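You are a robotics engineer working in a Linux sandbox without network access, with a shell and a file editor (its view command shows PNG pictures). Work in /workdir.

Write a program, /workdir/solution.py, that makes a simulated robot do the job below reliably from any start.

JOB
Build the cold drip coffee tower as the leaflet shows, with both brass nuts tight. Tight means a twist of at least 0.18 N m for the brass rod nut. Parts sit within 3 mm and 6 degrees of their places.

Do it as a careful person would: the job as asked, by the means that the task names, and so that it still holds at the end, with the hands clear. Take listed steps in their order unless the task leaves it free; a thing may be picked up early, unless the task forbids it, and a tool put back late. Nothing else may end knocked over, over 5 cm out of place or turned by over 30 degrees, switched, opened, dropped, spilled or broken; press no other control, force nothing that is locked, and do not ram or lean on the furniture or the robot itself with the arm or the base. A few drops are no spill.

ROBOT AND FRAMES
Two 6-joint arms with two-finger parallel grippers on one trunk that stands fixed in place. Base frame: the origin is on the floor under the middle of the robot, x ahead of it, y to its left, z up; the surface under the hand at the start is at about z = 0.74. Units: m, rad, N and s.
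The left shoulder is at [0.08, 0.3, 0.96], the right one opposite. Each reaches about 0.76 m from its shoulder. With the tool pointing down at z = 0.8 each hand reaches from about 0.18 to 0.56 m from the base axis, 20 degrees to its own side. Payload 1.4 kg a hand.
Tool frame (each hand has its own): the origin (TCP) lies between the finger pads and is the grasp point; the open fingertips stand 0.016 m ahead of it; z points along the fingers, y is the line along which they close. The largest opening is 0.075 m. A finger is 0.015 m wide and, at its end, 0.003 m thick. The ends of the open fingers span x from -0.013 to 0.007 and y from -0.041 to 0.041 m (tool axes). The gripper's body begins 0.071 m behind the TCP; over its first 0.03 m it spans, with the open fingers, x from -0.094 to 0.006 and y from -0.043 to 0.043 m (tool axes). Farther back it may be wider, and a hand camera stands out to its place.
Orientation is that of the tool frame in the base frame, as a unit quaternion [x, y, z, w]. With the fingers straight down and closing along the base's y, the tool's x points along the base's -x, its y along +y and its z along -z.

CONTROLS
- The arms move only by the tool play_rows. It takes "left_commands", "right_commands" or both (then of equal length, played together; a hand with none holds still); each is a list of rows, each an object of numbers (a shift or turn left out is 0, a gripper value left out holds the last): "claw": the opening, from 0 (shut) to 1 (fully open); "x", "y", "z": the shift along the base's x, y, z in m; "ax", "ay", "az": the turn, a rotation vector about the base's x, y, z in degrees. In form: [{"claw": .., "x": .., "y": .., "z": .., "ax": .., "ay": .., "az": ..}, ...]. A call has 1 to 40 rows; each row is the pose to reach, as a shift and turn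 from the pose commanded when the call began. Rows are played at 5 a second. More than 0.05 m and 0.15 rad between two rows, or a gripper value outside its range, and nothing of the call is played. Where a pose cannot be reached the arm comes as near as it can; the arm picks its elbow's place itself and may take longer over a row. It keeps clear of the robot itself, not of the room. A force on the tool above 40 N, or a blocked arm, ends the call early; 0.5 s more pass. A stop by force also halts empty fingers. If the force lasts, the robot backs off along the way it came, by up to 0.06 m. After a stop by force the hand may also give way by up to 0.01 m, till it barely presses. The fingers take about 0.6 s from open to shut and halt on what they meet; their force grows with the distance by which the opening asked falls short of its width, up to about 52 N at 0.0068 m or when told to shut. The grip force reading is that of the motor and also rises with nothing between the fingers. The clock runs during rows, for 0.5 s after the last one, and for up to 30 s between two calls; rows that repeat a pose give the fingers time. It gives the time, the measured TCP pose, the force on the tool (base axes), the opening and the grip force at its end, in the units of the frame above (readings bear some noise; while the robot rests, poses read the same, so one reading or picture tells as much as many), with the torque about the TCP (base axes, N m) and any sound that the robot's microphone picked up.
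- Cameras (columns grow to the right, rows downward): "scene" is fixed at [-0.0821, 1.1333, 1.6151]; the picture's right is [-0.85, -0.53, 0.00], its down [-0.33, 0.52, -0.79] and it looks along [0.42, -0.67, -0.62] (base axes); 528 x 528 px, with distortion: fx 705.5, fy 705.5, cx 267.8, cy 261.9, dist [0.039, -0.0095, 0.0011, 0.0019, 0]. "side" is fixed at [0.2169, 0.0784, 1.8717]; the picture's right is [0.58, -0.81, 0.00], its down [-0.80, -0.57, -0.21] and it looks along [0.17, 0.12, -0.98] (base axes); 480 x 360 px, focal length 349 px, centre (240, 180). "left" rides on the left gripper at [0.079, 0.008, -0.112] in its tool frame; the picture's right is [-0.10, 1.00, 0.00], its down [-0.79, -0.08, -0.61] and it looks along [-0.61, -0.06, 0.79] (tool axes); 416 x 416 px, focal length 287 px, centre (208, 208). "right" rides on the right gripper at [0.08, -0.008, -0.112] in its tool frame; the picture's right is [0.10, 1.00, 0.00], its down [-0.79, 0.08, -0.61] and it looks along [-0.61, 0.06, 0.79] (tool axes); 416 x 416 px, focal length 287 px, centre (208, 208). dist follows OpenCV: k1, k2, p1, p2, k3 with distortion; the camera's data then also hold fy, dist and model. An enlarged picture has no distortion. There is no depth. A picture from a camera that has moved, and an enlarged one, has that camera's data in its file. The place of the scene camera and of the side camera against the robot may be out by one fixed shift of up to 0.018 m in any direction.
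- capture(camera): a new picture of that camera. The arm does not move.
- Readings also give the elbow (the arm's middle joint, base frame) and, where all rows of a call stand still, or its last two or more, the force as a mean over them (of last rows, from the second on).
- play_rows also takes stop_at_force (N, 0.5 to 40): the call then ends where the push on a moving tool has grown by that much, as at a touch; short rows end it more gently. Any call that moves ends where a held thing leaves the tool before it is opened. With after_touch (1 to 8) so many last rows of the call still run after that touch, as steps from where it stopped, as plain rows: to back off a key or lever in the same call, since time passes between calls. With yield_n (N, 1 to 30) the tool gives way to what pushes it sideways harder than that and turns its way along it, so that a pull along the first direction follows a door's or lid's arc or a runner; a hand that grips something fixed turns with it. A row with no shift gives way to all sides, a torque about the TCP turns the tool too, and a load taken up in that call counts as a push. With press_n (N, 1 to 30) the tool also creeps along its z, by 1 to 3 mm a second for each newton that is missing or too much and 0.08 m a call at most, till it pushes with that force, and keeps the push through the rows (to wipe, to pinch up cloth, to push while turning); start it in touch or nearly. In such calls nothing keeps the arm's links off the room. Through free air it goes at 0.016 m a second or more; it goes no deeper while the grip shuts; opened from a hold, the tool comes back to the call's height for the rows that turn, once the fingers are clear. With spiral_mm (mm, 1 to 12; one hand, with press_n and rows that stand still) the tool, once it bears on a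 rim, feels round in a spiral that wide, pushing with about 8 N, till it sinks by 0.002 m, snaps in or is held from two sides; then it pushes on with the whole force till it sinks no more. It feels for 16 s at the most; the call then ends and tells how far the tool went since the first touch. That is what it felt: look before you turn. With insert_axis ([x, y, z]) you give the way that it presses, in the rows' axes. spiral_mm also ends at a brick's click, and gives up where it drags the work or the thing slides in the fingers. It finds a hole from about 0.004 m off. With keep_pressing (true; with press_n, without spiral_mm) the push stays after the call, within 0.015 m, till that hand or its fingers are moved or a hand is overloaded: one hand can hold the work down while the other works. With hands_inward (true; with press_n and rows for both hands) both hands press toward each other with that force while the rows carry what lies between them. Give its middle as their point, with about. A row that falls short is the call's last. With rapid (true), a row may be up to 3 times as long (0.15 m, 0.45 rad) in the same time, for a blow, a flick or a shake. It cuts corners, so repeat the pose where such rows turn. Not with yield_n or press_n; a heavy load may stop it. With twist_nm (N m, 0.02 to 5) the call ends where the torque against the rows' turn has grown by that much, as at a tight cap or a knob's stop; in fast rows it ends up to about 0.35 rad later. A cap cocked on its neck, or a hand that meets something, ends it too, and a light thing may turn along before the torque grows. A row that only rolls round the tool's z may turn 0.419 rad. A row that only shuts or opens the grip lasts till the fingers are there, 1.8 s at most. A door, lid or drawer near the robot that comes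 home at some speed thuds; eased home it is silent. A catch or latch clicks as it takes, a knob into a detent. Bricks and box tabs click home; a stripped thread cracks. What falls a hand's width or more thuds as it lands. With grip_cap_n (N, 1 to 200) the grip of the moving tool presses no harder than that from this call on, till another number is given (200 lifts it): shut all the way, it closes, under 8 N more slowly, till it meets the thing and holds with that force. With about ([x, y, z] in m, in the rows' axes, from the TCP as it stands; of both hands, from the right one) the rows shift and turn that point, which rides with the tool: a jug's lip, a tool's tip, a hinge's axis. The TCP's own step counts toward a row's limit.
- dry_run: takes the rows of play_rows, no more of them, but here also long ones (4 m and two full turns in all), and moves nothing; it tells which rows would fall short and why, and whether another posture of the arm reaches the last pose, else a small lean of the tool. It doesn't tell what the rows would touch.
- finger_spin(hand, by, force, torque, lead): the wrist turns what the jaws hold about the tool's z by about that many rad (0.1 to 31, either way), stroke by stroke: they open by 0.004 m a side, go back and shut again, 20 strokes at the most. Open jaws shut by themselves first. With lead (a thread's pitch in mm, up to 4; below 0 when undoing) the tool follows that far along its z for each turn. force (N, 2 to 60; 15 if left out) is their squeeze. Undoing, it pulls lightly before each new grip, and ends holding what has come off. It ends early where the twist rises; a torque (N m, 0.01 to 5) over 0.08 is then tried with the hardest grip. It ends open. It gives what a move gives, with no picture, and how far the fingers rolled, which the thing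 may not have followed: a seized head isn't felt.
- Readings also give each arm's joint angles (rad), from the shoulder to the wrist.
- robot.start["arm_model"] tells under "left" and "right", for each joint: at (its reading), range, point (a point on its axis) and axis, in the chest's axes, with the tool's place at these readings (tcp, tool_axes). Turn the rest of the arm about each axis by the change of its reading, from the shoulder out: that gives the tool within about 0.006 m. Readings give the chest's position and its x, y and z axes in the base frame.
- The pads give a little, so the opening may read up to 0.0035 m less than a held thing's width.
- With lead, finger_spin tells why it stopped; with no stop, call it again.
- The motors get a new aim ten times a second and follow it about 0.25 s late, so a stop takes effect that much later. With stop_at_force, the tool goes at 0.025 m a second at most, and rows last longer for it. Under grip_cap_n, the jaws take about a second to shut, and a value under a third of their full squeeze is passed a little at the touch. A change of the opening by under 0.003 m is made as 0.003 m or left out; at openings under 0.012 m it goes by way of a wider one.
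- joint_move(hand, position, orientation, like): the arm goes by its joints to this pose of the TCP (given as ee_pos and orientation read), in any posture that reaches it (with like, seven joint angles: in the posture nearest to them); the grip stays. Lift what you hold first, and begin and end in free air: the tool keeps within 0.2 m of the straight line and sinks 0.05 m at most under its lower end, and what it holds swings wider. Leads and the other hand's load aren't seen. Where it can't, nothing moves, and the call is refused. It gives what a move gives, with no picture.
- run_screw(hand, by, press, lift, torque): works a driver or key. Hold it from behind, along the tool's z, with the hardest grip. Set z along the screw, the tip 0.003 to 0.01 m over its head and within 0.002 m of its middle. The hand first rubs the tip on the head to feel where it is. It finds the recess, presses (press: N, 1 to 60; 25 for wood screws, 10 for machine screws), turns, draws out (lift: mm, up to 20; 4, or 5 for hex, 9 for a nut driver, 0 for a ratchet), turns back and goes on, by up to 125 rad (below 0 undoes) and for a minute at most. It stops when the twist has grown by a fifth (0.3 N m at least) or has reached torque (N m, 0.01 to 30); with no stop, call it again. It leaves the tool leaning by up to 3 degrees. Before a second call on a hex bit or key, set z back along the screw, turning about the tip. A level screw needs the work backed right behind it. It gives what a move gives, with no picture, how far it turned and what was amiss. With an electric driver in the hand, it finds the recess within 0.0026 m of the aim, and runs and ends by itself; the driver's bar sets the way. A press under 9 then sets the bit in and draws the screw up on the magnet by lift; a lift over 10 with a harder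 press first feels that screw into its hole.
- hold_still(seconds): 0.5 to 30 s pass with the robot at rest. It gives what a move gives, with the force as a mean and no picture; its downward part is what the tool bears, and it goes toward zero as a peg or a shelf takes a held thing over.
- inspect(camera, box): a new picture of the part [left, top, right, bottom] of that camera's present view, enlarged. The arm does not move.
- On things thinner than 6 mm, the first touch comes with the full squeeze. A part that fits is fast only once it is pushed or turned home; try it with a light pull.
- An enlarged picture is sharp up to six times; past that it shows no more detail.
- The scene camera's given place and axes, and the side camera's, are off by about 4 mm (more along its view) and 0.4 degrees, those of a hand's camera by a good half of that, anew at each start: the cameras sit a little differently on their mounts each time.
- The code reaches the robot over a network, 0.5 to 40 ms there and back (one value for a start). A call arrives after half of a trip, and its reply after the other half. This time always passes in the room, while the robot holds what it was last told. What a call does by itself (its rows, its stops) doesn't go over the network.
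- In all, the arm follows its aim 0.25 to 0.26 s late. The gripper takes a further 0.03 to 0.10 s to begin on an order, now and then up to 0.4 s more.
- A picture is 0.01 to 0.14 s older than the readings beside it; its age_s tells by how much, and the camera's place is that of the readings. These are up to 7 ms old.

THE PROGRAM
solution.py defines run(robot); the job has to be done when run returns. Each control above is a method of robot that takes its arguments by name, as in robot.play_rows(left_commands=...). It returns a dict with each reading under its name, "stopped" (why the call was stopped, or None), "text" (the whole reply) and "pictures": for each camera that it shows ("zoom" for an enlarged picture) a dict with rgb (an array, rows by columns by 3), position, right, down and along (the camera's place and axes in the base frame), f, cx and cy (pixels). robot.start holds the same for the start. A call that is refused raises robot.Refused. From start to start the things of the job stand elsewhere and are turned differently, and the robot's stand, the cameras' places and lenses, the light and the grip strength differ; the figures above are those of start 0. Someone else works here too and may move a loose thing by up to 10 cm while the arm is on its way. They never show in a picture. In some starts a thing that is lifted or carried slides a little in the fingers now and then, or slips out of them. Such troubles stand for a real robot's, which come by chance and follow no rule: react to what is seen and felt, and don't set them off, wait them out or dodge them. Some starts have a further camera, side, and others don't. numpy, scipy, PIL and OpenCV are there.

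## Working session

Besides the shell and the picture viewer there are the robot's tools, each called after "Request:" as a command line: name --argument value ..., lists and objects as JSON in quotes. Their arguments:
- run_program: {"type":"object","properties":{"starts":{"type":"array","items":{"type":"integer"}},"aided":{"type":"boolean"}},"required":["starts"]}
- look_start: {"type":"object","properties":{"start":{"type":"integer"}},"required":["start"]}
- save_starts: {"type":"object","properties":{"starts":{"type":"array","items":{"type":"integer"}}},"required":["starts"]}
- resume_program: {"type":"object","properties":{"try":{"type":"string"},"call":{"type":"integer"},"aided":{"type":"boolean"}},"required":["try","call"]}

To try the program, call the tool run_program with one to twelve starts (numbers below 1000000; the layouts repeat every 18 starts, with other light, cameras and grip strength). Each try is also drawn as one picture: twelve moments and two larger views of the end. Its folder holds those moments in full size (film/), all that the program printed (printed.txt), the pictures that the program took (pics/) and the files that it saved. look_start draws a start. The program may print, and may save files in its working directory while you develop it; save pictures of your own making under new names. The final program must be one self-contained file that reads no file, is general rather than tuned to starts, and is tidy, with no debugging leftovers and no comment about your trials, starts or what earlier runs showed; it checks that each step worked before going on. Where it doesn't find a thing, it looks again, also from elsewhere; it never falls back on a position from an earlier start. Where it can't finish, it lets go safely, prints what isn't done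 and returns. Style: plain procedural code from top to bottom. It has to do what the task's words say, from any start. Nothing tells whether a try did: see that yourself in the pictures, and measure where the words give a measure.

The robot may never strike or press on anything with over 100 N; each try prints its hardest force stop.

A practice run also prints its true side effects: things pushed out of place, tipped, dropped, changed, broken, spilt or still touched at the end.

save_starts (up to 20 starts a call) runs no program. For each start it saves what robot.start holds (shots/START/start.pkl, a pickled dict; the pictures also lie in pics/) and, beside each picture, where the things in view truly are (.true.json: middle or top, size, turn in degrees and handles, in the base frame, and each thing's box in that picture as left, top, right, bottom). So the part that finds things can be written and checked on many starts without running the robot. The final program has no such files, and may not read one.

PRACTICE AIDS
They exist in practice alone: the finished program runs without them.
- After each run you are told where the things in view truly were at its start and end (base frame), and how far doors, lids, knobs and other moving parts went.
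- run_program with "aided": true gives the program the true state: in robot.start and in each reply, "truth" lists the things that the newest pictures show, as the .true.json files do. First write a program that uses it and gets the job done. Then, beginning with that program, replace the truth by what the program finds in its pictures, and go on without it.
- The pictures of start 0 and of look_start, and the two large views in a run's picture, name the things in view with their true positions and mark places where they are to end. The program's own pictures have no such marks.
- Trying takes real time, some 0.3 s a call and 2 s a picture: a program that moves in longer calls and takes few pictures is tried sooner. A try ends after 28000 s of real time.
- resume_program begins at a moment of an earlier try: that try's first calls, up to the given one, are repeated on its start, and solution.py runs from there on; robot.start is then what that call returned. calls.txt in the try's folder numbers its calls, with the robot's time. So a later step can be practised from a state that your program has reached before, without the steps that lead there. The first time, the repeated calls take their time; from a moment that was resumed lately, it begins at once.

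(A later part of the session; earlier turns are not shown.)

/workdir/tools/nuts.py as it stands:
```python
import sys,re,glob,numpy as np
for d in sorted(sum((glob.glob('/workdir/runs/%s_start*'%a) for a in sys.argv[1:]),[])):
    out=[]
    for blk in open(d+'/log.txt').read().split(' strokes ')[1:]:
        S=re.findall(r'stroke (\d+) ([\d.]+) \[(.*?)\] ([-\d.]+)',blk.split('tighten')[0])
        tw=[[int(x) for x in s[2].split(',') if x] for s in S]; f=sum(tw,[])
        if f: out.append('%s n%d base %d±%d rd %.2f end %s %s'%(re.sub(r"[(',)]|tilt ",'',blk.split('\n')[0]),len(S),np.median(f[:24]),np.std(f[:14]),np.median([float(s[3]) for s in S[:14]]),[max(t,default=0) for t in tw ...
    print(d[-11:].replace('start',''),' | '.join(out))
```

Request:
run_program --starts '[126,128,129,131,132,133,135,136]'

```text
start 126: the program ran to its end; ended at 1996 s after 1121 calls; force stops 0; side effects: none; picture: runs/032_start126/film.png
truly, at the start (base frame, m): cork mat middle [0.546, 0.322, 0.744], turned -111.0 degrees; red banded beaker middle [0.597, -0.145, 0.772], turned 15.0 degrees; long wooden spindle middle [0.659, 0.527, 0.784], turned -102.0 degrees; short wooden spindle middle [0.592, 0.489, 0.771], turned -59.0 degrees; wooden yoke middle [0.51, 0.418, 0.745], turned 2.0 degrees; long wooden spindle middle [0.565, 0.009, 0.784], turned 18.0 degrees; short wooden spindle middle [0.462, -0.238, 0.771], turned -68.0 degrees; wooden yoke middle [0.368, -0.077, 0.745], turned 49.0 degrees; green banded grounds cup middle [0.317, 0.277, 0.768], turned -31.0 degrees; blue banded water flask middle [0.413, 0.587, 0.783], turned -97.0 degrees; steel stem sieve middle [0.248, 0.128, 0.761], turned 31.0 degrees; white drip spreader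 middle [0.363, -0.332, 0.747], turned 176.0 degrees; blue drip valve middle [0.585, 0.192, 0.792], turned 74.0 degrees; wooden flask lid middle [0.337, 0.438, 0.747], turned -150.0 degrees; brass rod nut middle [0.405, 0.319, 0.748], turned 169.0 degrees; brass rod nut middle [0.31, 0.134, 0.748], turned -83.0 degrees
truly, at the end (base frame, m): cork mat middle [0.454, 0.159, 0.764], turned -114.0 degrees; red banded beaker middle [0.453, 0.158, 0.801], turned 52.0 degrees; long wooden spindle middle [0.451, 0.229, 0.804], turned -131.0 degrees; short wooden spindle middle [0.451, 0.229, 0.889], turned -80.0 degrees; wooden yoke middle [0.453, 0.159, 0.853], turned -89.0 degrees; long wooden spindle middle [0.455, 0.089, 0.804], turned 20.0 degrees; short wooden spindle middle [0.455, 0.089, 0.889], turned -31.0 degrees; wooden yoke middle [0.453, 0.159, 0.925], turned 91.0 degrees; green banded grounds cup middle [0.453, 0.159, 0.87], turned -95.0 degrees; blue banded water flask middle [0.453, 0.159, 0.957], turned -162.0 degrees; steel stem sieve middle [0.454, 0.159, 0.867], turned 83.0 degrees; white drip spreader middle [0.453, 0.159, 0.899], turned -86.0 degrees; blue drip valve middle [0.454, 0.16, 0.97], turned 93.0 degrees; wooden flask lid middle [0.454, 0.16, 1.001], turned 164.0 degrees; brass rod nut middle [0.452, 0.229, 0.938], turned 170.0 degrees; brass rod nut middle [0.455, 0.089, 0.938], turned -64.0 degrees
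step 15 1121  1996 end real 3165 cpu 306 mem 331

start 128: the program ran to its end; ended at 2085 s after 1201 calls; force stops 0; side effects: none; picture: runs/032_start128/film.png
truly, at the start (base frame, m): cork mat middle [0.32, 0.029, 0.744], turned 141.0 degrees; red banded beaker middle [0.32, 0.21, 0.772], turned 98.0 degrees; long wooden spindle middle [0.297, 0.455, 0.784], turned -95.0 degrees; short wooden spindle middle [0.495, 0.295, 0.771], turned -33.0 degrees; wooden yoke middle [0.47, 0.52, 0.745], turned 80.0 degrees; long wooden spindle middle [0.61, -0.096, 0.784], turned -26.0 degrees; short wooden spindle middle [0.612, -0.001, 0.771], turned -150.0 degrees; wooden yoke middle [0.435, -0.147, 0.745], turned -51.0 degrees; green banded grounds cup middle [0.419, 0.377, 0.768], turned -87.0 degrees; blue banded water flask middle [0.659, 0.56, 0.783], turned 123.0 degrees; steel stem sieve middle [0.373, 0.109, 0.761], turned 12.0 degrees; white drip spreader middle [0.718, -0.174, 0.747], turned 78.0 degrees; blue drip valve middle [0.613, -0.309, 0.792], turned 167.0 degrees; wooden flask lid middle [0.347, 0.55, 0.747], turned -160.0 degrees; brass rod nut middle [0.65, 0.206, 0.748], turned 54.0 degrees; brass rod nut middle [0.515, 0.348, 0.748], turned -58.0 degrees
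truly, at the end (base frame, m): cork mat middle [0.505, 0.109, 0.764], turned 178.0 degrees; red banded beaker middle [0.507, 0.109, 0.801], turned 122.0 degrees; long wooden spindle middle [0.505, 0.18, 0.804], turned 168.0 degrees; short wooden spindle middle [0.506, 0.18, 0.889], turned -32.0 degrees; wooden yoke middle [0.505, 0.11, 0.853], turned -90.0 degrees; long wooden spindle middle [0.504, 0.04, 0.804], turned -9.0 degrees; short wooden spindle middle [0.505, 0.04, 0.889], turned -145.0 degrees; wooden yoke middle [0.505, 0.11, 0.925], turned -91.0 degrees; green banded grounds cup middle [0.506, 0.108, 0.87], turned -158.0 degrees; blue banded water flask middle [0.504, 0.109, 0.957], turned 76.0 degrees; steel stem sieve middle [0.506, 0.108, 0.867], turned 20.0 degrees; white drip spreader middle [0.506, 0.107, 0.899], turned 91.0 degrees; blue drip valve middle [0.503, 0.109, 0.97], turned -151.0 degrees; wooden flask lid middle [0.503, 0.11, 1.001], turned 133.0 degrees; brass rod nut middle [0.505, 0.04, 0.938], turned 45.0 degrees; brass rod nut middle [0.506, 0.18, 0.938], turned -73.0 degrees
step 15 1201  2085 end real 3291 cpu 297 mem 330

start 129: the program ran to its end; ended at 2344 s after 1364 calls; force stops 0; side effects: none; picture: runs/032_start129/film.png
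truly, at the start (base frame, m): cork mat middle [0.624, 0.123, 0.744], turned -88.0 degrees; red banded beaker middle [0.555, -0.117, 0.772], turned 150.0 degrees; long wooden spindle middle [0.454, 0.241, 0.784], turned -79.0 degrees; short wooden spindle middle [0.401, 0.461, 0.771], turned 68.0 degrees; wooden yoke middle [0.509, 0.368, 0.745], turned -74.0 degrees; long wooden spindle middle [0.697, -0.167, 0.784], turned 13.0 degrees; short wooden spindle middle [0.411, -0.2, 0.771], turned -1.0 degrees; wooden yoke middle [0.33, -0.095, 0.745], turned -101.0 degrees; green banded grounds cup middle [0.342, 0.372, 0.768], turned -73.0 degrees; blue banded water flask middle [0.393, 0.165, 0.783], turned -7.0 degrees; steel stem sieve middle [0.596, 0.0, 0.761], turned -147.0 degrees; white drip spreader middle [0.489, -0.314, 0.747], turned 163.0 degrees; blue drip valve middle [0.601, -0.234, 0.792], turned 171.0 degrees; wooden flask lid middle [0.618, 0.261, 0.747], turned -86.0 degrees; brass rod nut middle [0.629, 0.361, 0.748], turned 172.0 degrees; brass rod nut middle [0.413, 0.103, 0.748], turned 173.0 degrees
truly, at the end (base frame, m): cork mat middle [0.505, 0.111, 0.764], turned -81.0 degrees; red banded beaker middle [0.506, 0.11, 0.801], turned -171.0 degrees; long wooden spindle middle [0.505, 0.18, 0.804], turned -108.0 degrees; short wooden spindle middle [0.505, 0.181, 0.889], turned 32.0 degrees; wooden yoke middle [0.505, 0.11, 0.853], turned -89.0 degrees; long wooden spindle middle [0.506, 0.041, 0.804], turned 38.0 degrees; short wooden spindle middle [0.506, 0.041, 0.889], turned 38.0 degrees; wooden yoke middle [0.505, 0.111, 0.925], turned -90.0 degrees; green banded grounds cup middle [0.505, 0.109, 0.87], turned -142.0 degrees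; blue banded water flask middle [0.505, 0.11, 0.957], turned -12.0 degrees; steel stem sieve middle [0.504, 0.11, 0.867], turned -165.0 degrees; white drip spreader middle [0.504, 0.109, 0.899], turned -128.0 degrees; blue drip valve middle [0.504, 0.109, 0.97], turned -151.0 degrees; wooden flask lid middle [0.505, 0.109, 1.001], turned -103.0 degrees; brass rod nut middle [0.505, 0.181, 0.938], turned 166.0 degrees; brass rod nut middle [0.506, 0.041, 0.938], turned 160.0 degrees
step 15 1364  2344 end real 3626 cpu 358 mem 404

start 131: the program ran to its end; ended at 2279 s after 1385 calls; force stops 0; side effects: none; picture: runs/032_start131/film.png
truly, at the start (base frame, m): cork mat middle [0.524, 0.28, 0.744], turned -141.0 degrees; red banded beaker middle [0.275, 0.206, 0.772], turned 77.0 degrees; long wooden spindle middle [0.493, 0.598, 0.784], turned 0.0 degrees; short wooden spindle middle [0.367, 0.37, 0.771], turned -127.0 degrees; wooden yoke middle [0.389, 0.495, 0.745], turned -100.0 degrees; long wooden spindle middle [0.524, 0.054, 0.784], turned -37.0 degrees; short wooden spindle middle [0.601, -0.166, 0.771], turned 19.0 degrees; wooden yoke middle [0.354, -0.016, 0.745], turned 134.0 degrees; green banded grounds cup middle [0.491, 0.481, 0.768], turned -126.0 degrees; blue banded water flask middle [0.446, 0.678, 0.783], turned 20.0 degrees; steel stem sieve middle [0.22, 0.123, 0.761], turned -119.0 degrees; white drip spreader middle [0.494, -0.096, 0.747], turned 10.0 degrees; blue drip valve middle [0.589, -0.066, 0.792], turned -9.0 degrees; wooden flask lid middle [0.299, 0.65, 0.747], turned -133.0 degrees; brass rod nut middle [0.216, 0.521, 0.748], turned 107.0 degrees; brass rod nut middle [0.507, 0.139, 0.748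], turned -95.0 degrees
truly, at the end (base frame, m): cork mat middle [0.405, 0.209, 0.764], turned -128.0 degrees; red banded beaker middle [0.405, 0.209, 0.801], turned 132.0 degrees; long wooden spindle middle [0.404, 0.279, 0.804], turned 8.0 degrees; short wooden spindle middle [0.405, 0.279, 0.889], turned -145.0 degrees; wooden yoke middle [0.404, 0.209, 0.925], turned -90.0 degrees; long wooden spindle middle [0.404, 0.139, 0.804], turned -13.0 degrees; short wooden spindle middle [0.404, 0.139, 0.889], turned 61.0 degrees; wooden yoke middle [0.404, 0.209, 0.853], turned 90.0 degrees; green banded grounds cup middle [0.405, 0.209, 0.87], turned 154.0 degrees; blue banded water flask middle [0.403, 0.208, 0.957], turned -45.0 degrees; steel stem sieve middle [0.404, 0.209, 0.867], turned -3.0 degrees; white drip spreader middle [0.404, 0.209, 0.899], turned 36.0 degrees; blue drip valve middle [0.403, 0.208, 0.97], turned 11.0 degrees; wooden flask lid middle [0.402, 0.208, 1.001], turned 150.0 degrees; brass rod nut middle [0.405, 0.279, 0.938], turned 19.0 degrees; brass rod nut middle [0.404, 0.139, 0.938], turned -135.0 degrees
step 15 1385  2279 end real 3642 cpu 423 mem 334

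start 132: the program ran to its end; ended at 2240 s after 1276 calls; force stops 0; side effects: none; picture: runs/032_start132/film.png
truly, at the start (base frame, m): cork mat middle [0.285, 0.266, 0.744], turned 85.0 degrees; red banded beaker middle [0.359, -0.247, 0.772], turned -51.0 degrees; long wooden spindle middle [0.599, 0.326, 0.784], turned 32.0 degrees; short wooden spindle middle [0.718, 0.444, 0.771], turned -35.0 degrees; wooden yoke middle [0.455, 0.447, 0.745], turned -117.0 degrees; long wooden spindle middle [0.567, -0.339, 0.784], turned -66.0 degrees; short wooden spindle middle [0.505, -0.31, 0.771], turned 166.0 degrees; wooden yoke middle [0.468, -0.143, 0.745], turned -85.0 degrees; green banded grounds cup middle [0.254, 0.383, 0.768], turned 168.0 degrees; blue banded water flask middle [0.574, 0.154, 0.783], turned -90.0 degrees; steel stem sieve middle [0.314, 0.136, 0.761], turned 174.0 degrees; white drip spreader middle [0.297, -0.015, 0.747], turned 27.0 degrees; blue drip valve middle [0.557, -0.174, 0.792], turned 40.0 degrees; wooden flask lid middle [0.462, 0.23, 0.747], turned 77.0 degrees; brass rod nut middle [0.371, 0.169, 0.748], turned 95.0 degrees; brass rod nut middle [0.334, 0.348, 0.748], turned 160.0 degrees
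truly, at the end (base frame, m): cork mat middle [0.458, 0.06, 0.764], turned 111.0 degrees; red banded beaker middle [0.459, 0.06, 0.801], turned -66.0 degrees; long wooden spindle middle [0.461, 0.13, 0.804], turned -3.0 degrees; short wooden spindle middle [0.462, 0.129, 0.889], turned -74.0 degrees; wooden yoke middle [0.457, 0.06, 0.853], turned 87.0 degrees; long wooden spindle middle [0.454, -0.011, 0.804], turned -34.0 degrees; short wooden spindle middle [0.454, -0.011, 0.889], turned -171.0 degrees; wooden yoke middle [0.457, 0.059, 0.925], turned -93.0 degrees; green banded grounds cup middle [0.458, 0.06, 0.87], turned 28.0 degrees; blue banded water flask middle [0.457, 0.059, 0.957], turned -99.0 degrees; steel stem sieve middle [0.458, 0.062, 0.867], turned -174.0 degrees; white drip spreader middle [0.459, 0.061, 0.899], turned 54.0 degrees; blue drip valve middle [0.458, 0.06, 0.97], turned 75.0 degrees; wooden flask lid middle [0.456, 0.059, 1.001], turned 55.0 degrees; brass rod nut middle [0.455, -0.01, 0.938], turned 66.0 degrees; brass rod nut middle [0.462, 0.13, 0.938], turned 21.0 degrees
step 15 1276  2240 end real 3759 cpu 342 mem 338

start 133: the program ran to its end; ended at 2461 s after 1473 calls; force stops 0; side effects: none; picture: runs/032_start133/film.png
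truly, at the start (base frame, m): cork mat middle [0.333, 0.036, 0.744], turned 135.0 degrees; red banded beaker middle [0.565, -0.21, 0.772], turned -136.0 degrees; long wooden spindle middle [0.618, 0.155, 0.784], turned -21.0 degrees; short wooden spindle middle [0.623, 0.468, 0.771], turned 143.0 degrees; wooden yoke middle [0.575, 0.326, 0.745], turned -60.0 degrees; long wooden spindle middle [0.625, 0.051, 0.784], turned 128.0 degrees; short wooden spindle middle [0.641, -0.368, 0.771], turned 137.0 degrees; wooden yoke middle [0.363, -0.107, 0.745], turned -42.0 degrees; green banded grounds cup middle [0.329, 0.32, 0.768], turned -85.0 degrees; blue banded water flask middle [0.351, 0.15, 0.783], turned 5.0 degrees; steel stem sieve middle [0.6, -0.081, 0.761], turned -40.0 degrees; white drip spreader middle [0.467, -0.24, 0.747], turned -5.0 degrees; blue drip valve middle [0.574, -0.306, 0.792], turned 47.0 degrees; wooden flask lid middle [0.421, 0.252, 0.747], turned -177.0 degrees; brass rod nut middle [0.386, 0.431, 0.748], turned 43.0 degrees; brass rod nut middle [0.306, -0.255, 0.748], turned -43.0 degrees
truly, at the end (base frame, m): cork mat middle [0.5, 0.111, 0.764], turned 159.0 degrees; red banded beaker middle [0.5, 0.112, 0.801], turned -128.0 degrees; long wooden spindle middle [0.505, 0.181, 0.804], turned -2.0 degrees; short wooden spindle middle [0.505, 0.181, 0.889], turned 89.0 degrees; wooden yoke middle [0.499, 0.111, 0.853], turned -95.0 degrees; long wooden spindle middle [0.492, 0.041, 0.804], turned 126.0 degrees; short wooden spindle middle [0.493, 0.042, 0.889], turned -172.0 degrees; wooden yoke middle [0.499, 0.111, 0.925], turned -95.0 degrees; green banded grounds cup middle [0.499, 0.11, 0.87], turned 179.0 degrees;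 blue banded water flask middle [0.5, 0.11, 0.957], turned 9.0 degrees; steel stem sieve middle [0.498, 0.109, 0.867], turned -42.0 degrees; white drip spreader middle [0.499, 0.11, 0.899], turned 21.0 degrees; blue drip valve middle [0.501, 0.11, 0.97], turned 95.0 degrees; wooden flask lid middle [0.5, 0.11, 1.001], turned 167.0 degrees; brass rod nut middle [0.506, 0.181, 0.938], turned -7.0 degrees; brass rod nut middle [0.492, 0.042, 0.938], turned -96.0 degrees
step 15 1473  2461 end real 3838 cpu 354 mem 399

start 135: the program ran to its end; ended at 3538 s after 2259 calls; force stops 0; side effects: none; picture: runs/032_start135/film.png
truly, at the start (base frame, m): cork mat middle [0.268, 0.229, 0.744], turned 127.0 degrees; red banded beaker middle [0.558, -0.328, 0.772], turned 78.0 degrees; long wooden spindle middle [0.417, 0.332, 0.784], turned -72.0 degrees; short wooden spindle middle [0.531, 0.403, 0.771], turned 48.0 degrees; wooden yoke middle [0.411, 0.199, 0.745], turned -75.0 degrees; long wooden spindle middle [0.522, -0.175, 0.784], turned 39.0 degrees; short wooden spindle middle [0.344, -0.481, 0.771], turned 82.0 degrees; wooden yoke middle [0.399, -0.317, 0.745], turned 109.0 degrees; green banded grounds cup middle [0.271, 0.077, 0.768], turned -116.0 degrees; blue banded water flask middle [0.578, 0.334, 0.783], turned -2.0 degrees; steel stem sieve middle [0.525, -0.492, 0.761], turned 129.0 degrees; white drip spreader middle [0.271, -0.233, 0.747], turned -39.0 degrees; blue drip valve middle [0.578, -0.011, 0.792], turned 156.0 degrees; wooden flask lid middle [0.779, 0.215, 0.747], turned 58.0 degrees; brass rod nut middle [0.37, -0.191, 0.748], turned 167.0 degrees; brass rod nut middle [0.583, -0.203, 0.748], turned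 -158.0 degrees
truly, at the end (base frame, m): cork mat middle [0.455, -0.042, 0.764], turned 67.0 degrees; red banded beaker middle [0.456, -0.042, 0.801], turned 83.0 degrees; long wooden spindle middle [0.454, 0.029, 0.804], turned -96.0 degrees; short wooden spindle middle [0.455, 0.029, 0.889], turned -14.0 degrees; wooden yoke middle [0.455, -0.042, 0.853], turned -90.0 degrees; long wooden spindle middle [0.456, -0.111, 0.804], turned 55.0 degrees; short wooden spindle middle [0.456, -0.111, 0.889], turned 136.0 degrees; wooden yoke middle [0.455, -0.041, 0.925], turned 90.0 degrees; green banded grounds cup middle [0.456, -0.042, 0.87], turned -127.0 degrees; blue banded water flask middle [0.456, -0.042, 0.957], turned -34.0 degrees; steel stem sieve middle [0.457, -0.042, 0.867], turned -171.0 degrees; white drip spreader middle [0.457, -0.042, 0.899], turned 13.0 degrees; blue drip valve middle [0.457, -0.043, 0.97], turned 159.0 degrees; wooden flask lid middle [0.779, 0.215, 0.747], turned 58.0 degrees; brass rod nut middle [0.455, 0.029, 0.938], turned 39.0 degrees; brass rod nut middle [0.456, -0.111, 0.938], turned -127.0 degrees
step 14 2259  3538 end real 4948 cpu 554 mem 395

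start 136: the program ran to its end; ended at 2046 s after 1173 calls; force stops 0; side effects: none; picture: runs/032_start136/film.png
truly, at the start (base frame, m): cork mat middle [0.429, 0.227, 0.744], turned -28.0 degrees; red banded beaker middle [0.471, -0.355, 0.772], turned -177.0 degrees; long wooden spindle middle [0.339, 0.209, 0.784], turned -72.0 degrees; short wooden spindle middle [0.731, 0.478, 0.771], turned 123.0 degrees; wooden yoke middle [0.401, 0.365, 0.745], turned 169.0 degrees; long wooden spindle middle [0.632, -0.221, 0.784], turned 152.0 degrees; short wooden spindle middle [0.312, -0.351, 0.771], turned -60.0 degrees; wooden yoke middle [0.418, -0.15, 0.745], turned -88.0 degrees; green banded grounds cup middle [0.486, 0.5, 0.768], turned 156.0 degrees; blue banded water flask middle [0.693, 0.4, 0.783], turned 65.0 degrees; steel stem sieve middle [0.329, -0.201, 0.761], turned 83.0 degrees; white drip spreader middle [0.32, -0.096, 0.747], turned -4.0 degrees; blue drip valve middle [0.569, -0.194, 0.792], turned -82.0 degrees; wooden flask lid middle [0.33, 0.502, 0.747], turned -56.0 degrees; brass rod nut middle [0.28, 0.151, 0.748], turned -151.0 degrees; brass rod nut middle [0.325, 0.021, 0.748], turned 40.0 degrees
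truly, at the end (base frame, m): cork mat middle [0.456, 0.06, 0.764], turned -16.0 degrees; red banded beaker middle [0.456, 0.061, 0.801], turned -166.0 degrees; long wooden spindle middle [0.456, 0.13, 0.804], turned -82.0 degrees; short wooden spindle middle [0.456, 0.13, 0.889], turned 96.0 degrees; wooden yoke middle [0.455, 0.06, 0.853], turned 90.0 degrees; long wooden spindle middle [0.455, -0.01, 0.804], turned 148.0 degrees; short wooden spindle middle [0.454, -0.01, 0.889], turned -15.0 degrees; wooden yoke middle [0.455, 0.06, 0.925], turned -90.0 degrees; green banded grounds cup middle [0.456, 0.06, 0.87], turned 71.0 degrees; blue banded water flask middle [0.454, 0.06, 0.957], turned 23.0 degrees; steel stem sieve middle [0.457, 0.06, 0.867], turned 115.0 degrees; white drip spreader middle [0.456, 0.061, 0.899], turned 25.0 degrees; blue drip valve middle [0.454, 0.06, 0.97], turned -53.0 degrees; wooden flask lid middle [0.454, 0.059, 1.001], turned -130.0 degrees; brass rod nut middle [0.456, 0.13, 0.938], turned -96.0 degrees; brass rod nut middle [0.455, -0.01, 0.938], turned 27.0 degrees
step 15 1173  2046 end real 3392 cpu 340 mem 335
```

```bash
cd /workdir; awk '/STEP 14/,0' runs/032_start135/log.txt | cut -c1-190 | head -90; python3 tools/nuts.py 032
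```

```text
1358  2321 ==== STEP 14 ('valve', 'flask', 0, 178, 193, 260) real 3575
1358  2321 plan valve [581.1 -20.  740. ] ('left', 'tilt 52', True) 2.1s
1364  2337  refit valve 2 [  28.7 -124.5    0. ] lean [0. 0.] yaw -89.5 moved [-0.1 -0.2  0.   0.   0.   0. ] le 0.96/0.4 [ 0.4 -0.   0.4] sc 0.86/1.0 [ 0.2 -0.1 -0.1] si 0.89/0.2 [-0.  -0.2
1366  2339  refit valve 1 [  28.9 -124.6    0. ] lean [0. 0.] yaw -89.5 moved [0.1 0.1 0.  0.  0.  0. ] le 0.97/0.6 [-0.  -0.1  0.5]
1369  2344  poise True 3 [-0.1 -0.7  0.  -0.  -0.1 -0.3] h 5.5 el 1.36
1372  2347  dip True 3 -0.6 dq [ 0 10 -1  2  0  0] lag [ -4  33   6   4 -14  -7]
1373  2349  opening (0, 48) 0.0105 46.3
1374  2352 pick True
1377  2362 bring_observer False
1380  2362  refit valve 2 [ -3.2   1.1 276.4] lean [0.9 0.3] yaw -89.7 moved [ 0.7 -2.8  0.8 -1.  -0.9  0. ] le 0.84/0.8 [-0.8 -1.   0.7] ri 0.94/0.8 [-0.4  0.6 -1.2] sc 0.95/0.8 [ 0.2  0.2 
1393  2381  poise True 13 [ 0.2  0.2 -0.   0.1  0.1  0.1] h 9.2 el 1.05
1396  2381  refit valve 2 [  0.6   1.9 269.1] lean [0.8 1.2] yaw -89.8 moved [-0.7 -0.5 -0.1 -0.   0.1  0. ] le 0.85/0.7 [-1.4 -1.5  0.5] ri 0.94/0.8 [-0.9  0.5 -0.7] sc 0.94/0.8 [ 0.2  0.2 
1397  2385  poise True 1 [ 0.1 -0.4  0.   0.2  0.2  0.1] h 6.1 el 1.46
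1398  2386   push [ 0.4 -0.8 -5.5] dq [-2 12 -3  3 -3  0] lag [ 8 19 15 -3 13  2] [-1.7, 0.6, 1.1]
1399  2387   push [-0.2 -0.6 -7.1] dq [-2 12  1  3 -3  0] lag [ 9 24 11 -3 13  2] [-1.0, -0.2, 3.2]
1399  2387  dip True 2 -0.2 dq [-2 13  1  3 -3  0] lag [ 9 24 11 -3 13  2]
1400  2388   push [ 0.4 -0.6 -9.2] dq [-1 17  0  3 -2  0] lag [ 1 32  6  8  5 -1] [-4.4, 3.3, 0.2]
1401  2389   push [ 0.6 -0.6 -9.3] dq [-1 18  0  3 -3  1] lag [ 1 44 11 19  7 -1] [-3.3, 2.8, 3.4]
1402  2390   push [-0.4 -1.5 -9.4] dq [-4 18 -1  4 -3  3] lag [ 4 57 19 36 10 -4] [-6.1, 4.7, 3.5]
1403  2392   push [ 0.3 -0.8 -9.9] dq [-2 19 -1  5 -2  3] lag [ 1 68 28 52 12 -7] [-4.3, 4.5, 7.0]
1404  2393   push [  0.3  -0.9 -10.5] dq [-2 20 -1  5 -3  4] lag [  1  79  36  67  15 -11] [-4.3, 4.2, 9.3]
1405  2394   push [  0.2  -0.9 -10.9] dq [-3 21  0  4 -3  4] lag [  1  92  42  82  17 -15] [-3.6, 2.9, 12.4]
1406  2395   push [ -0.2  -1.6 -11.5] dq [-4 23 -2  6 -4  4] lag [  3 102  52  97  20 -19] [-6.1, 3.9, 13.3]
1407  2396   push [  0.   -2.7 -13.3] dq [-6 27 -2  3 -4  2] lag [  4 110  59 112  24 -22] [-5.8, 5.5, 16.0]
1408  2397   push [  1.3  -3.  -15.3] dq [-4 32 -2 -3 -4  2] lag [  3 117  63 128  28 -24] [-3.0, 3.0, 17.8]
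1409  2398   push [  2.2  -3.2 -17.7] dq [-4 39 -5 -1 -4  2] lag [  2 123  72 142  31 -26] [-7.0, 5.5, 16.6]
1410  2400   push [  2.6  -3.8 -20.4] dq [-4 45 -5 -3 -4  0] lag [  2 129  75 154  35 -26] [-4.8, 4.1, 19.2]
1411  2401   push [  3.3  -3.8 -25.9] dq [-3 56 -5 -3 -4 -1] lag [  1 131  79 169  39 -25] [-5.0, 4.2, 18.9]
1412  2402   push [  3.7  -3.4 -26.7] dq [-1 58 -5 -3 -1 -1] lag [ -1 142  81 175  40 -24] [-5.7, 4.9, 20.5]
1413  2404   push [  3.8  -5.3 -17.3] dq [ -2  41  -1 -18   2  -8] lag [  1 -25  -3  15  -3   7] [0.2, -1.3, -1.7]
1413  2404 PRESS True 16 [  3.8  -5.3 -17.3   0.5   1.2   0.1]
1413  2404  lower True 16 [ 2.1 -5.   3.6 -0.8 -0.4  0.1] F [0.2, -1.3, -1.7]
1415  2406  opening (0.022,) 0.0218 0.0
1416  2408 put True
1419  2408  refit valve 2 [ -0.4   1.1 180.5] lean [-0.3 -0.7] yaw -89.9 moved [-0.4 -1.   2.5  0.3  0.7  0. ] le 0.98/0.4 [-1.8 -1.1 -0.4] ri 0.92/0.8 [-1.1  0.5 -0.4] sc 0.96/0.8 [ 0.2  0.
1420  2412 bring_observer False
1423  2412  refit valve 2 [ -0.4   1.2 180.4] lean [-0.4 -0.8] yaw -89.9 moved [-0.2 -0.6  2.4  0.4  0.8  0. ] le 0.98/0.4 [-1.8 -1.3 -0.6] ri 0.91/0.8 [-2.4  1.3 -1.4] sc 0.96/0.8 [ 0.2  0.
1424  2418 bring_observer False
1427  2418  refit valve 2 [ -0.3   1.  180.6] lean [-0.4 -0.6] yaw -89.9 moved [ 0.4 -0.6  2.6  0.4  0.6 -0. ] le 0.98/0.4 [-1.8 -1.3 -0.4] ri 0.92/0.8 [-1.2  1.1  0.1] sc 0.96/0.8 [ 0.2  0.
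1427  2418 seated False
1427  2418 plan valve [454.9 -48.5 920.6] ('right', 'tilt 44', True) 3.9s
1433  2433  refit valve 2 [ -0.7   1.4 180.6] lean [-0.4 -0.6] yaw -89.9 moved [-0.2 -0.2  0.   0.   0.   0. ] ri 0.96/0.5 [-0.9  0.3 -0.3] sc 0.96/0.8 [ 0.2 -0.1 -0.2] si 0.39/0.2 [-0.5 -0.
1435  2436  refit valve 1 [ -0.5  -0.5 180.6] lean [-0.4 -0.6] yaw -89.9 moved [1.9 0.2 0.  0.  0.  0. ] ri 0.97/0.6 [-1.7  1.2 -1. ]
1447  2453  poise True 12 [-0.4  0.5 -0.   1.6  1.1  0.4] h 4.3 el 1.54
1448  2454  dip True 1 -5.5 dq [ 0 22  1 -1 -6 -3] lag [17  4  4  8 19 14]
1449  2455  opening (0, 48) 0.0109 47.2
1450  2458 pick True
1457  2472 bring_observer False
1460  2472  refit valve 2 [ -4.9   3.4 269.2] lean [-0.9 -3.1] yaw -89.8 moved [-1.6  0.5 -0.1  1.5  0.7 -0. ] le 0.49/0.8 [-0.3 -0.8 -1.8] ri 0.80/0.8 [-0.9  0.6  0.1] sc 0.72/0.8 [ 0.1  0.
1479  2500  poise True 19 [-0.9  0.7 -0.   1.2  0.9  0.1] h 6.1 el 1.12
1482  2500  refit valve 2 [  1.9   2.4 267.1] lean [-1.8 -0.3] yaw -89.8 moved [-0.9  1.5  0.9  0.1 -0.1 -0. ] le 0.55/0.8 [-0.3 -0.8 -1.6] ri 0.77/0.8 [-1.7  2.1  0.9] sc 0.64/0.8 [ 0.1  0.
1499  2525  poise True 17 [ 0.1 -0.9 -0.   1.1  0.8  0.2] h 10.0 el 1.13
1502  2525  refit valve 2 [ -1.2   0.8 269.9] lean [-1.6  0.3] yaw -89.7 moved [-0.   0.1 -0.2 -0.1  0.  -0. ] le 0.54/0.8 [-0.4 -0.9 -1.6] ri 0.71/0.8 [-1.8  2.2  0.7] sc 0.68/0.8 [ 0.1  0.
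1511  2541  poise True 9 [-0.1 -0.2  0.   1.5  0.9  0.2] h 7.2 el 1.56
1512  2542   push [  1.7   1.4 -13.7] dq [ 1 30  2 -2  0  1] lag [13  4  7 -6 17 13] [-4.7, -1.1, -1.6]
1512  2542  dip True 1 -5.8 dq [ 1 30  2 -2  0  1] lag [13  4  7 -6 17 13]
1513  2544   push [  3.5   1.7 -17.8] dq [ -6  46  -7   3 -18 -13] lag [ 6 18 12 11 19 11] [-10.1, -4.0, -0.9]
1514  2545   push [  5.    1.7 -18.2] dq [ -7  51 -12   3 -16 -13] lag [ 7 28 17  8 35 24] [-10.2, -3.4, 1.3]
1515  2546   push [  5.3   1.7 -18.6] dq [ -7  53 -13   4 -14  -9] lag [ 7 37 22 13 49 33] [-9.6, -3.5, 3.1]
1516  2547   push [  5.5   1.8 -19.2] dq [ -7  56 -16   6 -14  -7] lag [ 7 45 31 21 64 39] [-8.2, -3.1, 4.5]
1517  2548   push [  5.9   1.6 -19.6] dq [ -7  59 -19   9  -9   3] lag [ 7 53 40 25 73 36] [-9.8, -4.3, 6.5]
1518  2549   push [  6.6   1.9 -20.4] dq [ -7  64 -23  11  -7   7] lag [ 8 59 50 27 81 29] [-8.6, -4.2, 8.3]
1519  2550   push [  6.8   1.7 -20.7] dq [ -7  64 -23  10  -7   5] lag [ 8 70 53 27 88 23] [-9.0, -3.4, 10.2]
1520  2552   push [  8.6   2.9 -21.6] dq [ -7  73 -31  10  -7   7] lag [ 8 72 70 34 96 16] [-9.3, -4.1, 11.7]
1521  2554   push [  8.9   3.1 -18.1] dq [-14  71 -40  16 -30  -7] lag [  7 -32   9  -6  23  14] [-2.5, 1.3, -1.9]
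1521  2554 PRESS True 10 [  8.9   3.1 -18.1  -0.6   2.8   0.7]
1521  2554  lower True 10 [4.2 2.1 3.8 2.5 1.3 0.8] F [-2.5, 1.3, -1.9]
1523  2556  opening (0.022,) 0.0218 0.0
1524  2557 put True
1528  2557  refit valve 2 [ -0.6  -0.2 179.7] lean [-1.2 -3.3] yaw -89.2 moved [ 0.5 -0.3  1.7  1.2  3.3  0. ] le 0.94/0.8 [-0.5 -0.8 -2.3] ri 0.98/0.4 [-1.6  2.  -1. ] sc 0.97/0.8 [ 0.3  0.
1529  2563 bring_observer False
1533  2563  refit valve 2 [ -0.8  -0.  179.7] lean [-1.  -3.7] yaw -89.2 moved [ 0.3 -0.4  1.7  1.   3.6  0. ] le 0.91/0.8 [-0.3 -0.5 -2. ] ri 0.98/0.4 [-1.6  1.9 -0.8] sc 0.98/0.8 [ 0.3  0.
1534  2569 bring_observer False
1538  2569  refit valve 2 [ -0.7  -0.4 179.8] lean [-1.1 -3.2] yaw -89.2 moved [ 1.  -0.5  1.8  1.1  3.2  0. ] le 0.91/0.8 [-0.3 -0.8 -0.9] ri 0.96/0.4 [-1.8  1.7 -0.6] sc 0.97/0.8 [ 0.3  0.
1538  2569 seated False
1538  2569 plan valve [456.8 -48.5 919.8] ('right', 'tilt 42', True) 3.9s
1544  2584  refit valve 2 [ -1.1   0.  179.8] lean [-1.1 -3.2] yaw -89.2 moved [-0.5 -0.4  0.   0.   0.   0. ] ri 0.96/0.5 [-0.7  0.6 -0.3] sc 0.95/0.8 [ 0.3  0.  -0.4] si 0.46/0.2 [-0.2 -0.
1546  2587  refit valve 1 [ -1.   -1.  179.8] lean [-1.1 -3.2] yaw -89.2 moved [1.1 0.  0.  0.  0.  0. ] ri 0.96/0.7 [-0.6  0.4 -0.8]
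1557  2602  poise True 11 [-0.8  0.4 -0.   1.5  1.2  0.6] h 5.7 el 1.47
1558  2604  dip True 1 -6.2 dq [-1 25  4 -4 -5 -6] lag [17  4  2  9 17 15]
1559  2605  opening (0, 48) 0.0109 48.3
1560  2607 pick True
1569  2625 bring_observer False
1572  2625  refit valve 2 [ -6.1   2.1 270.5] lean [-0.6 -3.9] yaw -89.4 moved [-1.1  0.8  0.3  1.   1.2  0. ] le 0.49/0.8 [-0.2 -0.3 -2.1] ri 0.71/0.8 [-0.7  0.7  0.2] sc 0.73/0.8 [ 0.2  0.
1581  2639  poise True 9 [-0.4  0.6 -0.   1.2  0.9  0.4] h 5.1 el 1.16
1584  2639  refit valve 2 [  1.7   1.8 265.7] lean [-1.7 -0.3] yaw -89.5 moved [-1.   1.2  0.6  0.2  0.   0. ] le 0.57/0.8 [-0.4 -0.5 -2.1] ri 0.73/0.8 [-1.8  1.7  0.7] sc 0.69/0.8 [ 0.2  0.
1599  2662  poise True 15 [ 0.  -0.  -0.   1.6  1.   0.1] h 5.5 el 1.16
1602  2662  refit valve 2 [  0.1   0.9 264.9] lean [-1.8 -0.6] yaw -89.9 moved [-0.5  0.3 -0.6 -0.1  0.1  0. ] le 0.52/0.8 [-0.4 -0.4 -2.1] ri 0.73/0.8 [-2.2  2.1  0.2] sc 0.72/0.8 [ 0.2  0.
1615  2683  poise True 13 [ 0.  -0.4  0.   0.7  0.4  0.9] h 5.2 el 1.59
1616  2684   push [  1.8   1.3 -14.7] dq [ 0 31  4 -3 -1 -2] lag [12 -2  4 -5 23 15] [-3.3, -0.5, -1.9]
32_126 left 18 120 n19 base 4±1 rd 0.07 end [6, 31, 35] 0.42 | left 25 120 n19 base 6±1 rd 0.08 end [8, 38, 33] 0.44
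32_128 left 25 96 n24 base 5±1 rd 0.08 end [8, 34, 50] 0.61 | left 39 96 n24 base 8±2 rd 0.08 end [9, 44, 38] 0.43
32_129 left 25 96 n24 base 2±1 rd 0.07 end [6, 31, 32] 0.44 | left 39 96 n24 base 5±1 rd 0.09 end [5, 32, 34] 0.45
32_131 left 11 120 n19 base 3±1 rd 0.06 end [6, 32, 36] 0.43 | left 11 120 n19 base 4±1 rd 0.06 end [8, 31, 33] 0.41
32_132 left 25 120 n22 base 9±1 rd 0.10 end [26, 35, 29] 0.29 | left 18 120 n3 base 28±10 rd 0.50 end [31, 40, 52] 0.67 | right 32 96 n25 base 6±2 rd 0.07 end [35, 30, 43] 0.56
32_133 left 25 120 n19 base -2±1 rd 0.07 end [1, 29, 32] 0.47 | left 39 96 n26 base -4±2 rd 0.11 end [14, 25, 39] 0.61
32_135 left 32 96 n24 base 8±2 rd 0.11 end [8, 40, 37] 0.47 | right 18 120 n19 base 7±1 rd 0.06 end [11, 37, 38] 0.41
32_136 left 18 120 n19 base 8±1 rd 0.08 end [8, 36, 35] 0.41 | right 32 96 n24 base 7±2 rd 0.11 end [7, 38, 41] 0.52
```

```bash
cd /workdir && awk '/STEP 14/,0' runs/032_start135/log.txt | grep -B1 -E "seated" | grep refit | cut -c1-90; awk '/STEP 13/,/STEP 14/' runs/032_start135/log.txt | grep -B1 -E "seated" | cut -c1-100; echo; for f in runs/028_*/log.txt runs/030_*/log.txt runs/032_*/log.txt; do echo -n "${f:5:12} "; for s in 10 12 13 14 15; do awk "/STEP $s /,/STEP $((s+1)) /" $f | grep -B3 "seated" | grep refit | head -1 | sed -E 's/.*refit ([a-z]+) [0-9] \[ *([-0-9.]+) +([-0-9.]+) +([-0-9.]+) *\].*/\1 \4/' | tr '\n' ' '; done; awk '/STEP 14/,/STEP 15/' $f | grep -B2 "PRESS" | head -1 | sed -E 's/.*lag//' ; done
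```

```text
1427  2418  refit valve 2 [ -0.3   1.  180.6] lean [-0.4 -0.6] yaw -89.9 moved [ 0.4 -0.6 
1538  2569  refit valve 2 [ -0.7  -0.4 179.8] lean [-1.1 -3.2] yaw -89.2 moved [ 1.  -0.5 
1640  2708  refit valve 2 [ -0.8   0.3 179.2] lean [-1.1 -1. ] yaw -87.9 moved [ 0.9 -0.5 
1812  2937  refit valve 2 [  0.5  -0.5 178.8] lean [-1.6 -1.2] yaw -88.8 moved [1.3 0.2 0.
1919  3079  refit valve 2 [ -0.4  -0.7 178.7] lean [-1.9 -0.9] yaw -89.2 moved [ 1.3 -0.1 
2046  3249  refit valve 2 [ -0.2  -0.9 178.6] lean [-1.5 -0.5] yaw -89.0 moved [ 1.6 -0.2 
2149  3388  refit valve 2 [ -0.3  -0.6 178.4] lean [-1.4 -0.7] yaw -89.2 moved [ 1.2 -0.2 
2249  3520  refit valve 2 [ -0.3  -0.9 178.7] lean [-1.6 -0.5] yaw -88.8 moved [ 1.6 -0.1 
1284  2227  refit flask 0 [  1.4  -2.5 175.2] lean [ 0.6 -1.6] yaw -132.0 moved [ 3.4  1.1  1.2 -0.6
1284  2227 seated False
--
1358  2321  refit flask 2 [  0.8   1.  175.2] lean [0.1 0.2] yaw -132.2 moved [-0.1  0.3  1.2 -0.1 -
1358  2321 seated True

028_start100 yoke 180.2 nut 197.3 flask 175.1 valve 180. lid 254.8  [ -1  97  49 178  16   5] [-2.4, -2.2, 11.8]
028_start106 yoke 180.6 nut 197.6 flask 175.1 valve 178.2 lid 255.1  [ -2  67  29  73 -16  16] [-3.5, -0.4, 9.3]
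028_start90/ yoke 180.1 nut 197.7 flask 175. valve 178.1 lid 254.6  [ -1  58  58 131  36 -14] [-1.4, 0.2, 10.4]
028_start91/ yoke 180.4 nut 197.6 flask 174.9 valve 179. lid 258.2  [  1  82  52 125   7  12] [-1.0, 0.4, 12.2]
028_start92/ yoke 180.1 nut 197.4 flask 174.7 valve 177.6 lid 254.3  [ 1 79 26 92 -7 13] [-0.9, -0.2, 10.1]
028_start93/ yoke 180.1 nut 197.4 flask 174.9 valve 178.1 lid 254.7  [  1 110  55 226  -2  16] [-1.0, -1.7, 12.4]
028_start96/ yoke 180.1 nut 197.5 flask 175.1 valve 180. lid 255.8  [  0  94  52 148  32 -23] [-5.4, -5.5, 10.1]
028_start97/ yoke 180.4 nut 197.4 flask 175.2 valve 180.9 lid 255.7  [  0  96  50 196  -4  13] [-2.3, -3.3, 9.3]
030_start102 yoke 180.3 nut 197.5 flask 175. valve 178.3 lid 254.7  [ -2 134  82 139 -23  46] [-6.0, -3.1, 20.3]
030_start105 030_start109 yoke 180.3 nut 197.7 flask 174.9 valve 178.2 lid 254.5  [  0  89  47 104  -6   1] [-6.2, -2.7, 12.4]
030_start112 yoke 180.3 nut 197.6 flask 175.2 valve 179.1 lid 254.8  [  0  98  49 177  -1  14] [-4.4, -4.0, 12.4]
030_start116 yoke 180.3 nut 197.7 flask 174. 030_start119 yoke 180.4 nut 197.2 flask 175.1 valve 178.5 lid 254.7  [ -5  90  46 155 -17   7] [-4.5, -2.3, 12.5]
030_start121 yoke 180. nut 197.5 flask 175. valve 179. lid 254.7  [ -1 108  74 353   4 -15] [-5.4, 3.4, 13.5]
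030_start125 yoke 180.3 nut 197.5 flask 175. valve 178.4 lid 254.8  [ -3 109  73 118 -20   0] [-6.8, -2.3, 18.1]
032_start126 yoke 180.5 nut 197.6 flask 175.2 valve 178.4 lid 254.9  [  1  66  39 102  -1   2] [-5.6, 2.4, 9.4]
032_start128 yoke 180. nut 197.5 flask 175.1 valve 177.8 lid 254.8  [-2 82 28 90 -5  7] [-3.7, -2.8, 8.9]
032_start129 yoke 180.2 nut 197.6 flask 174.9 valve 178.2 lid 254.6  [  1  94  39 136  32 -18] [-5.0, -3.3, 9.3]
032_start131 yoke 180.4 nut 197.6 flask 175. valve 178.3 lid 254.7  [  2  63  51 164 -25  23] [-4.9, 4.0, 9.6]
032_start132 yoke 180.4 nut 197.7 flask 175.1 valve 178.8 lid 255.3  [  3  84  45 115  34 -25] [-7.9, -7.4, 8.8]
032_start133 yoke 180.1 nut 197.2 flask 175. valve 178.2 lid 254.6  [  2  88  37 122  23   5] [-6.3, -6.6, 7.8]
032_start135 yoke 180.4 nut 197.3 flask 176.2 valve 180.4  [ -1 142  81 175  40 -24] [-5.7, 4.9, 20.5]
032_start136 yoke 180.3 nut 197.4 flask 175. valve 178.3 lid 254.8  [ -3  90  37 143 -10   0] [-3.0, -2.8, 11.5]
```

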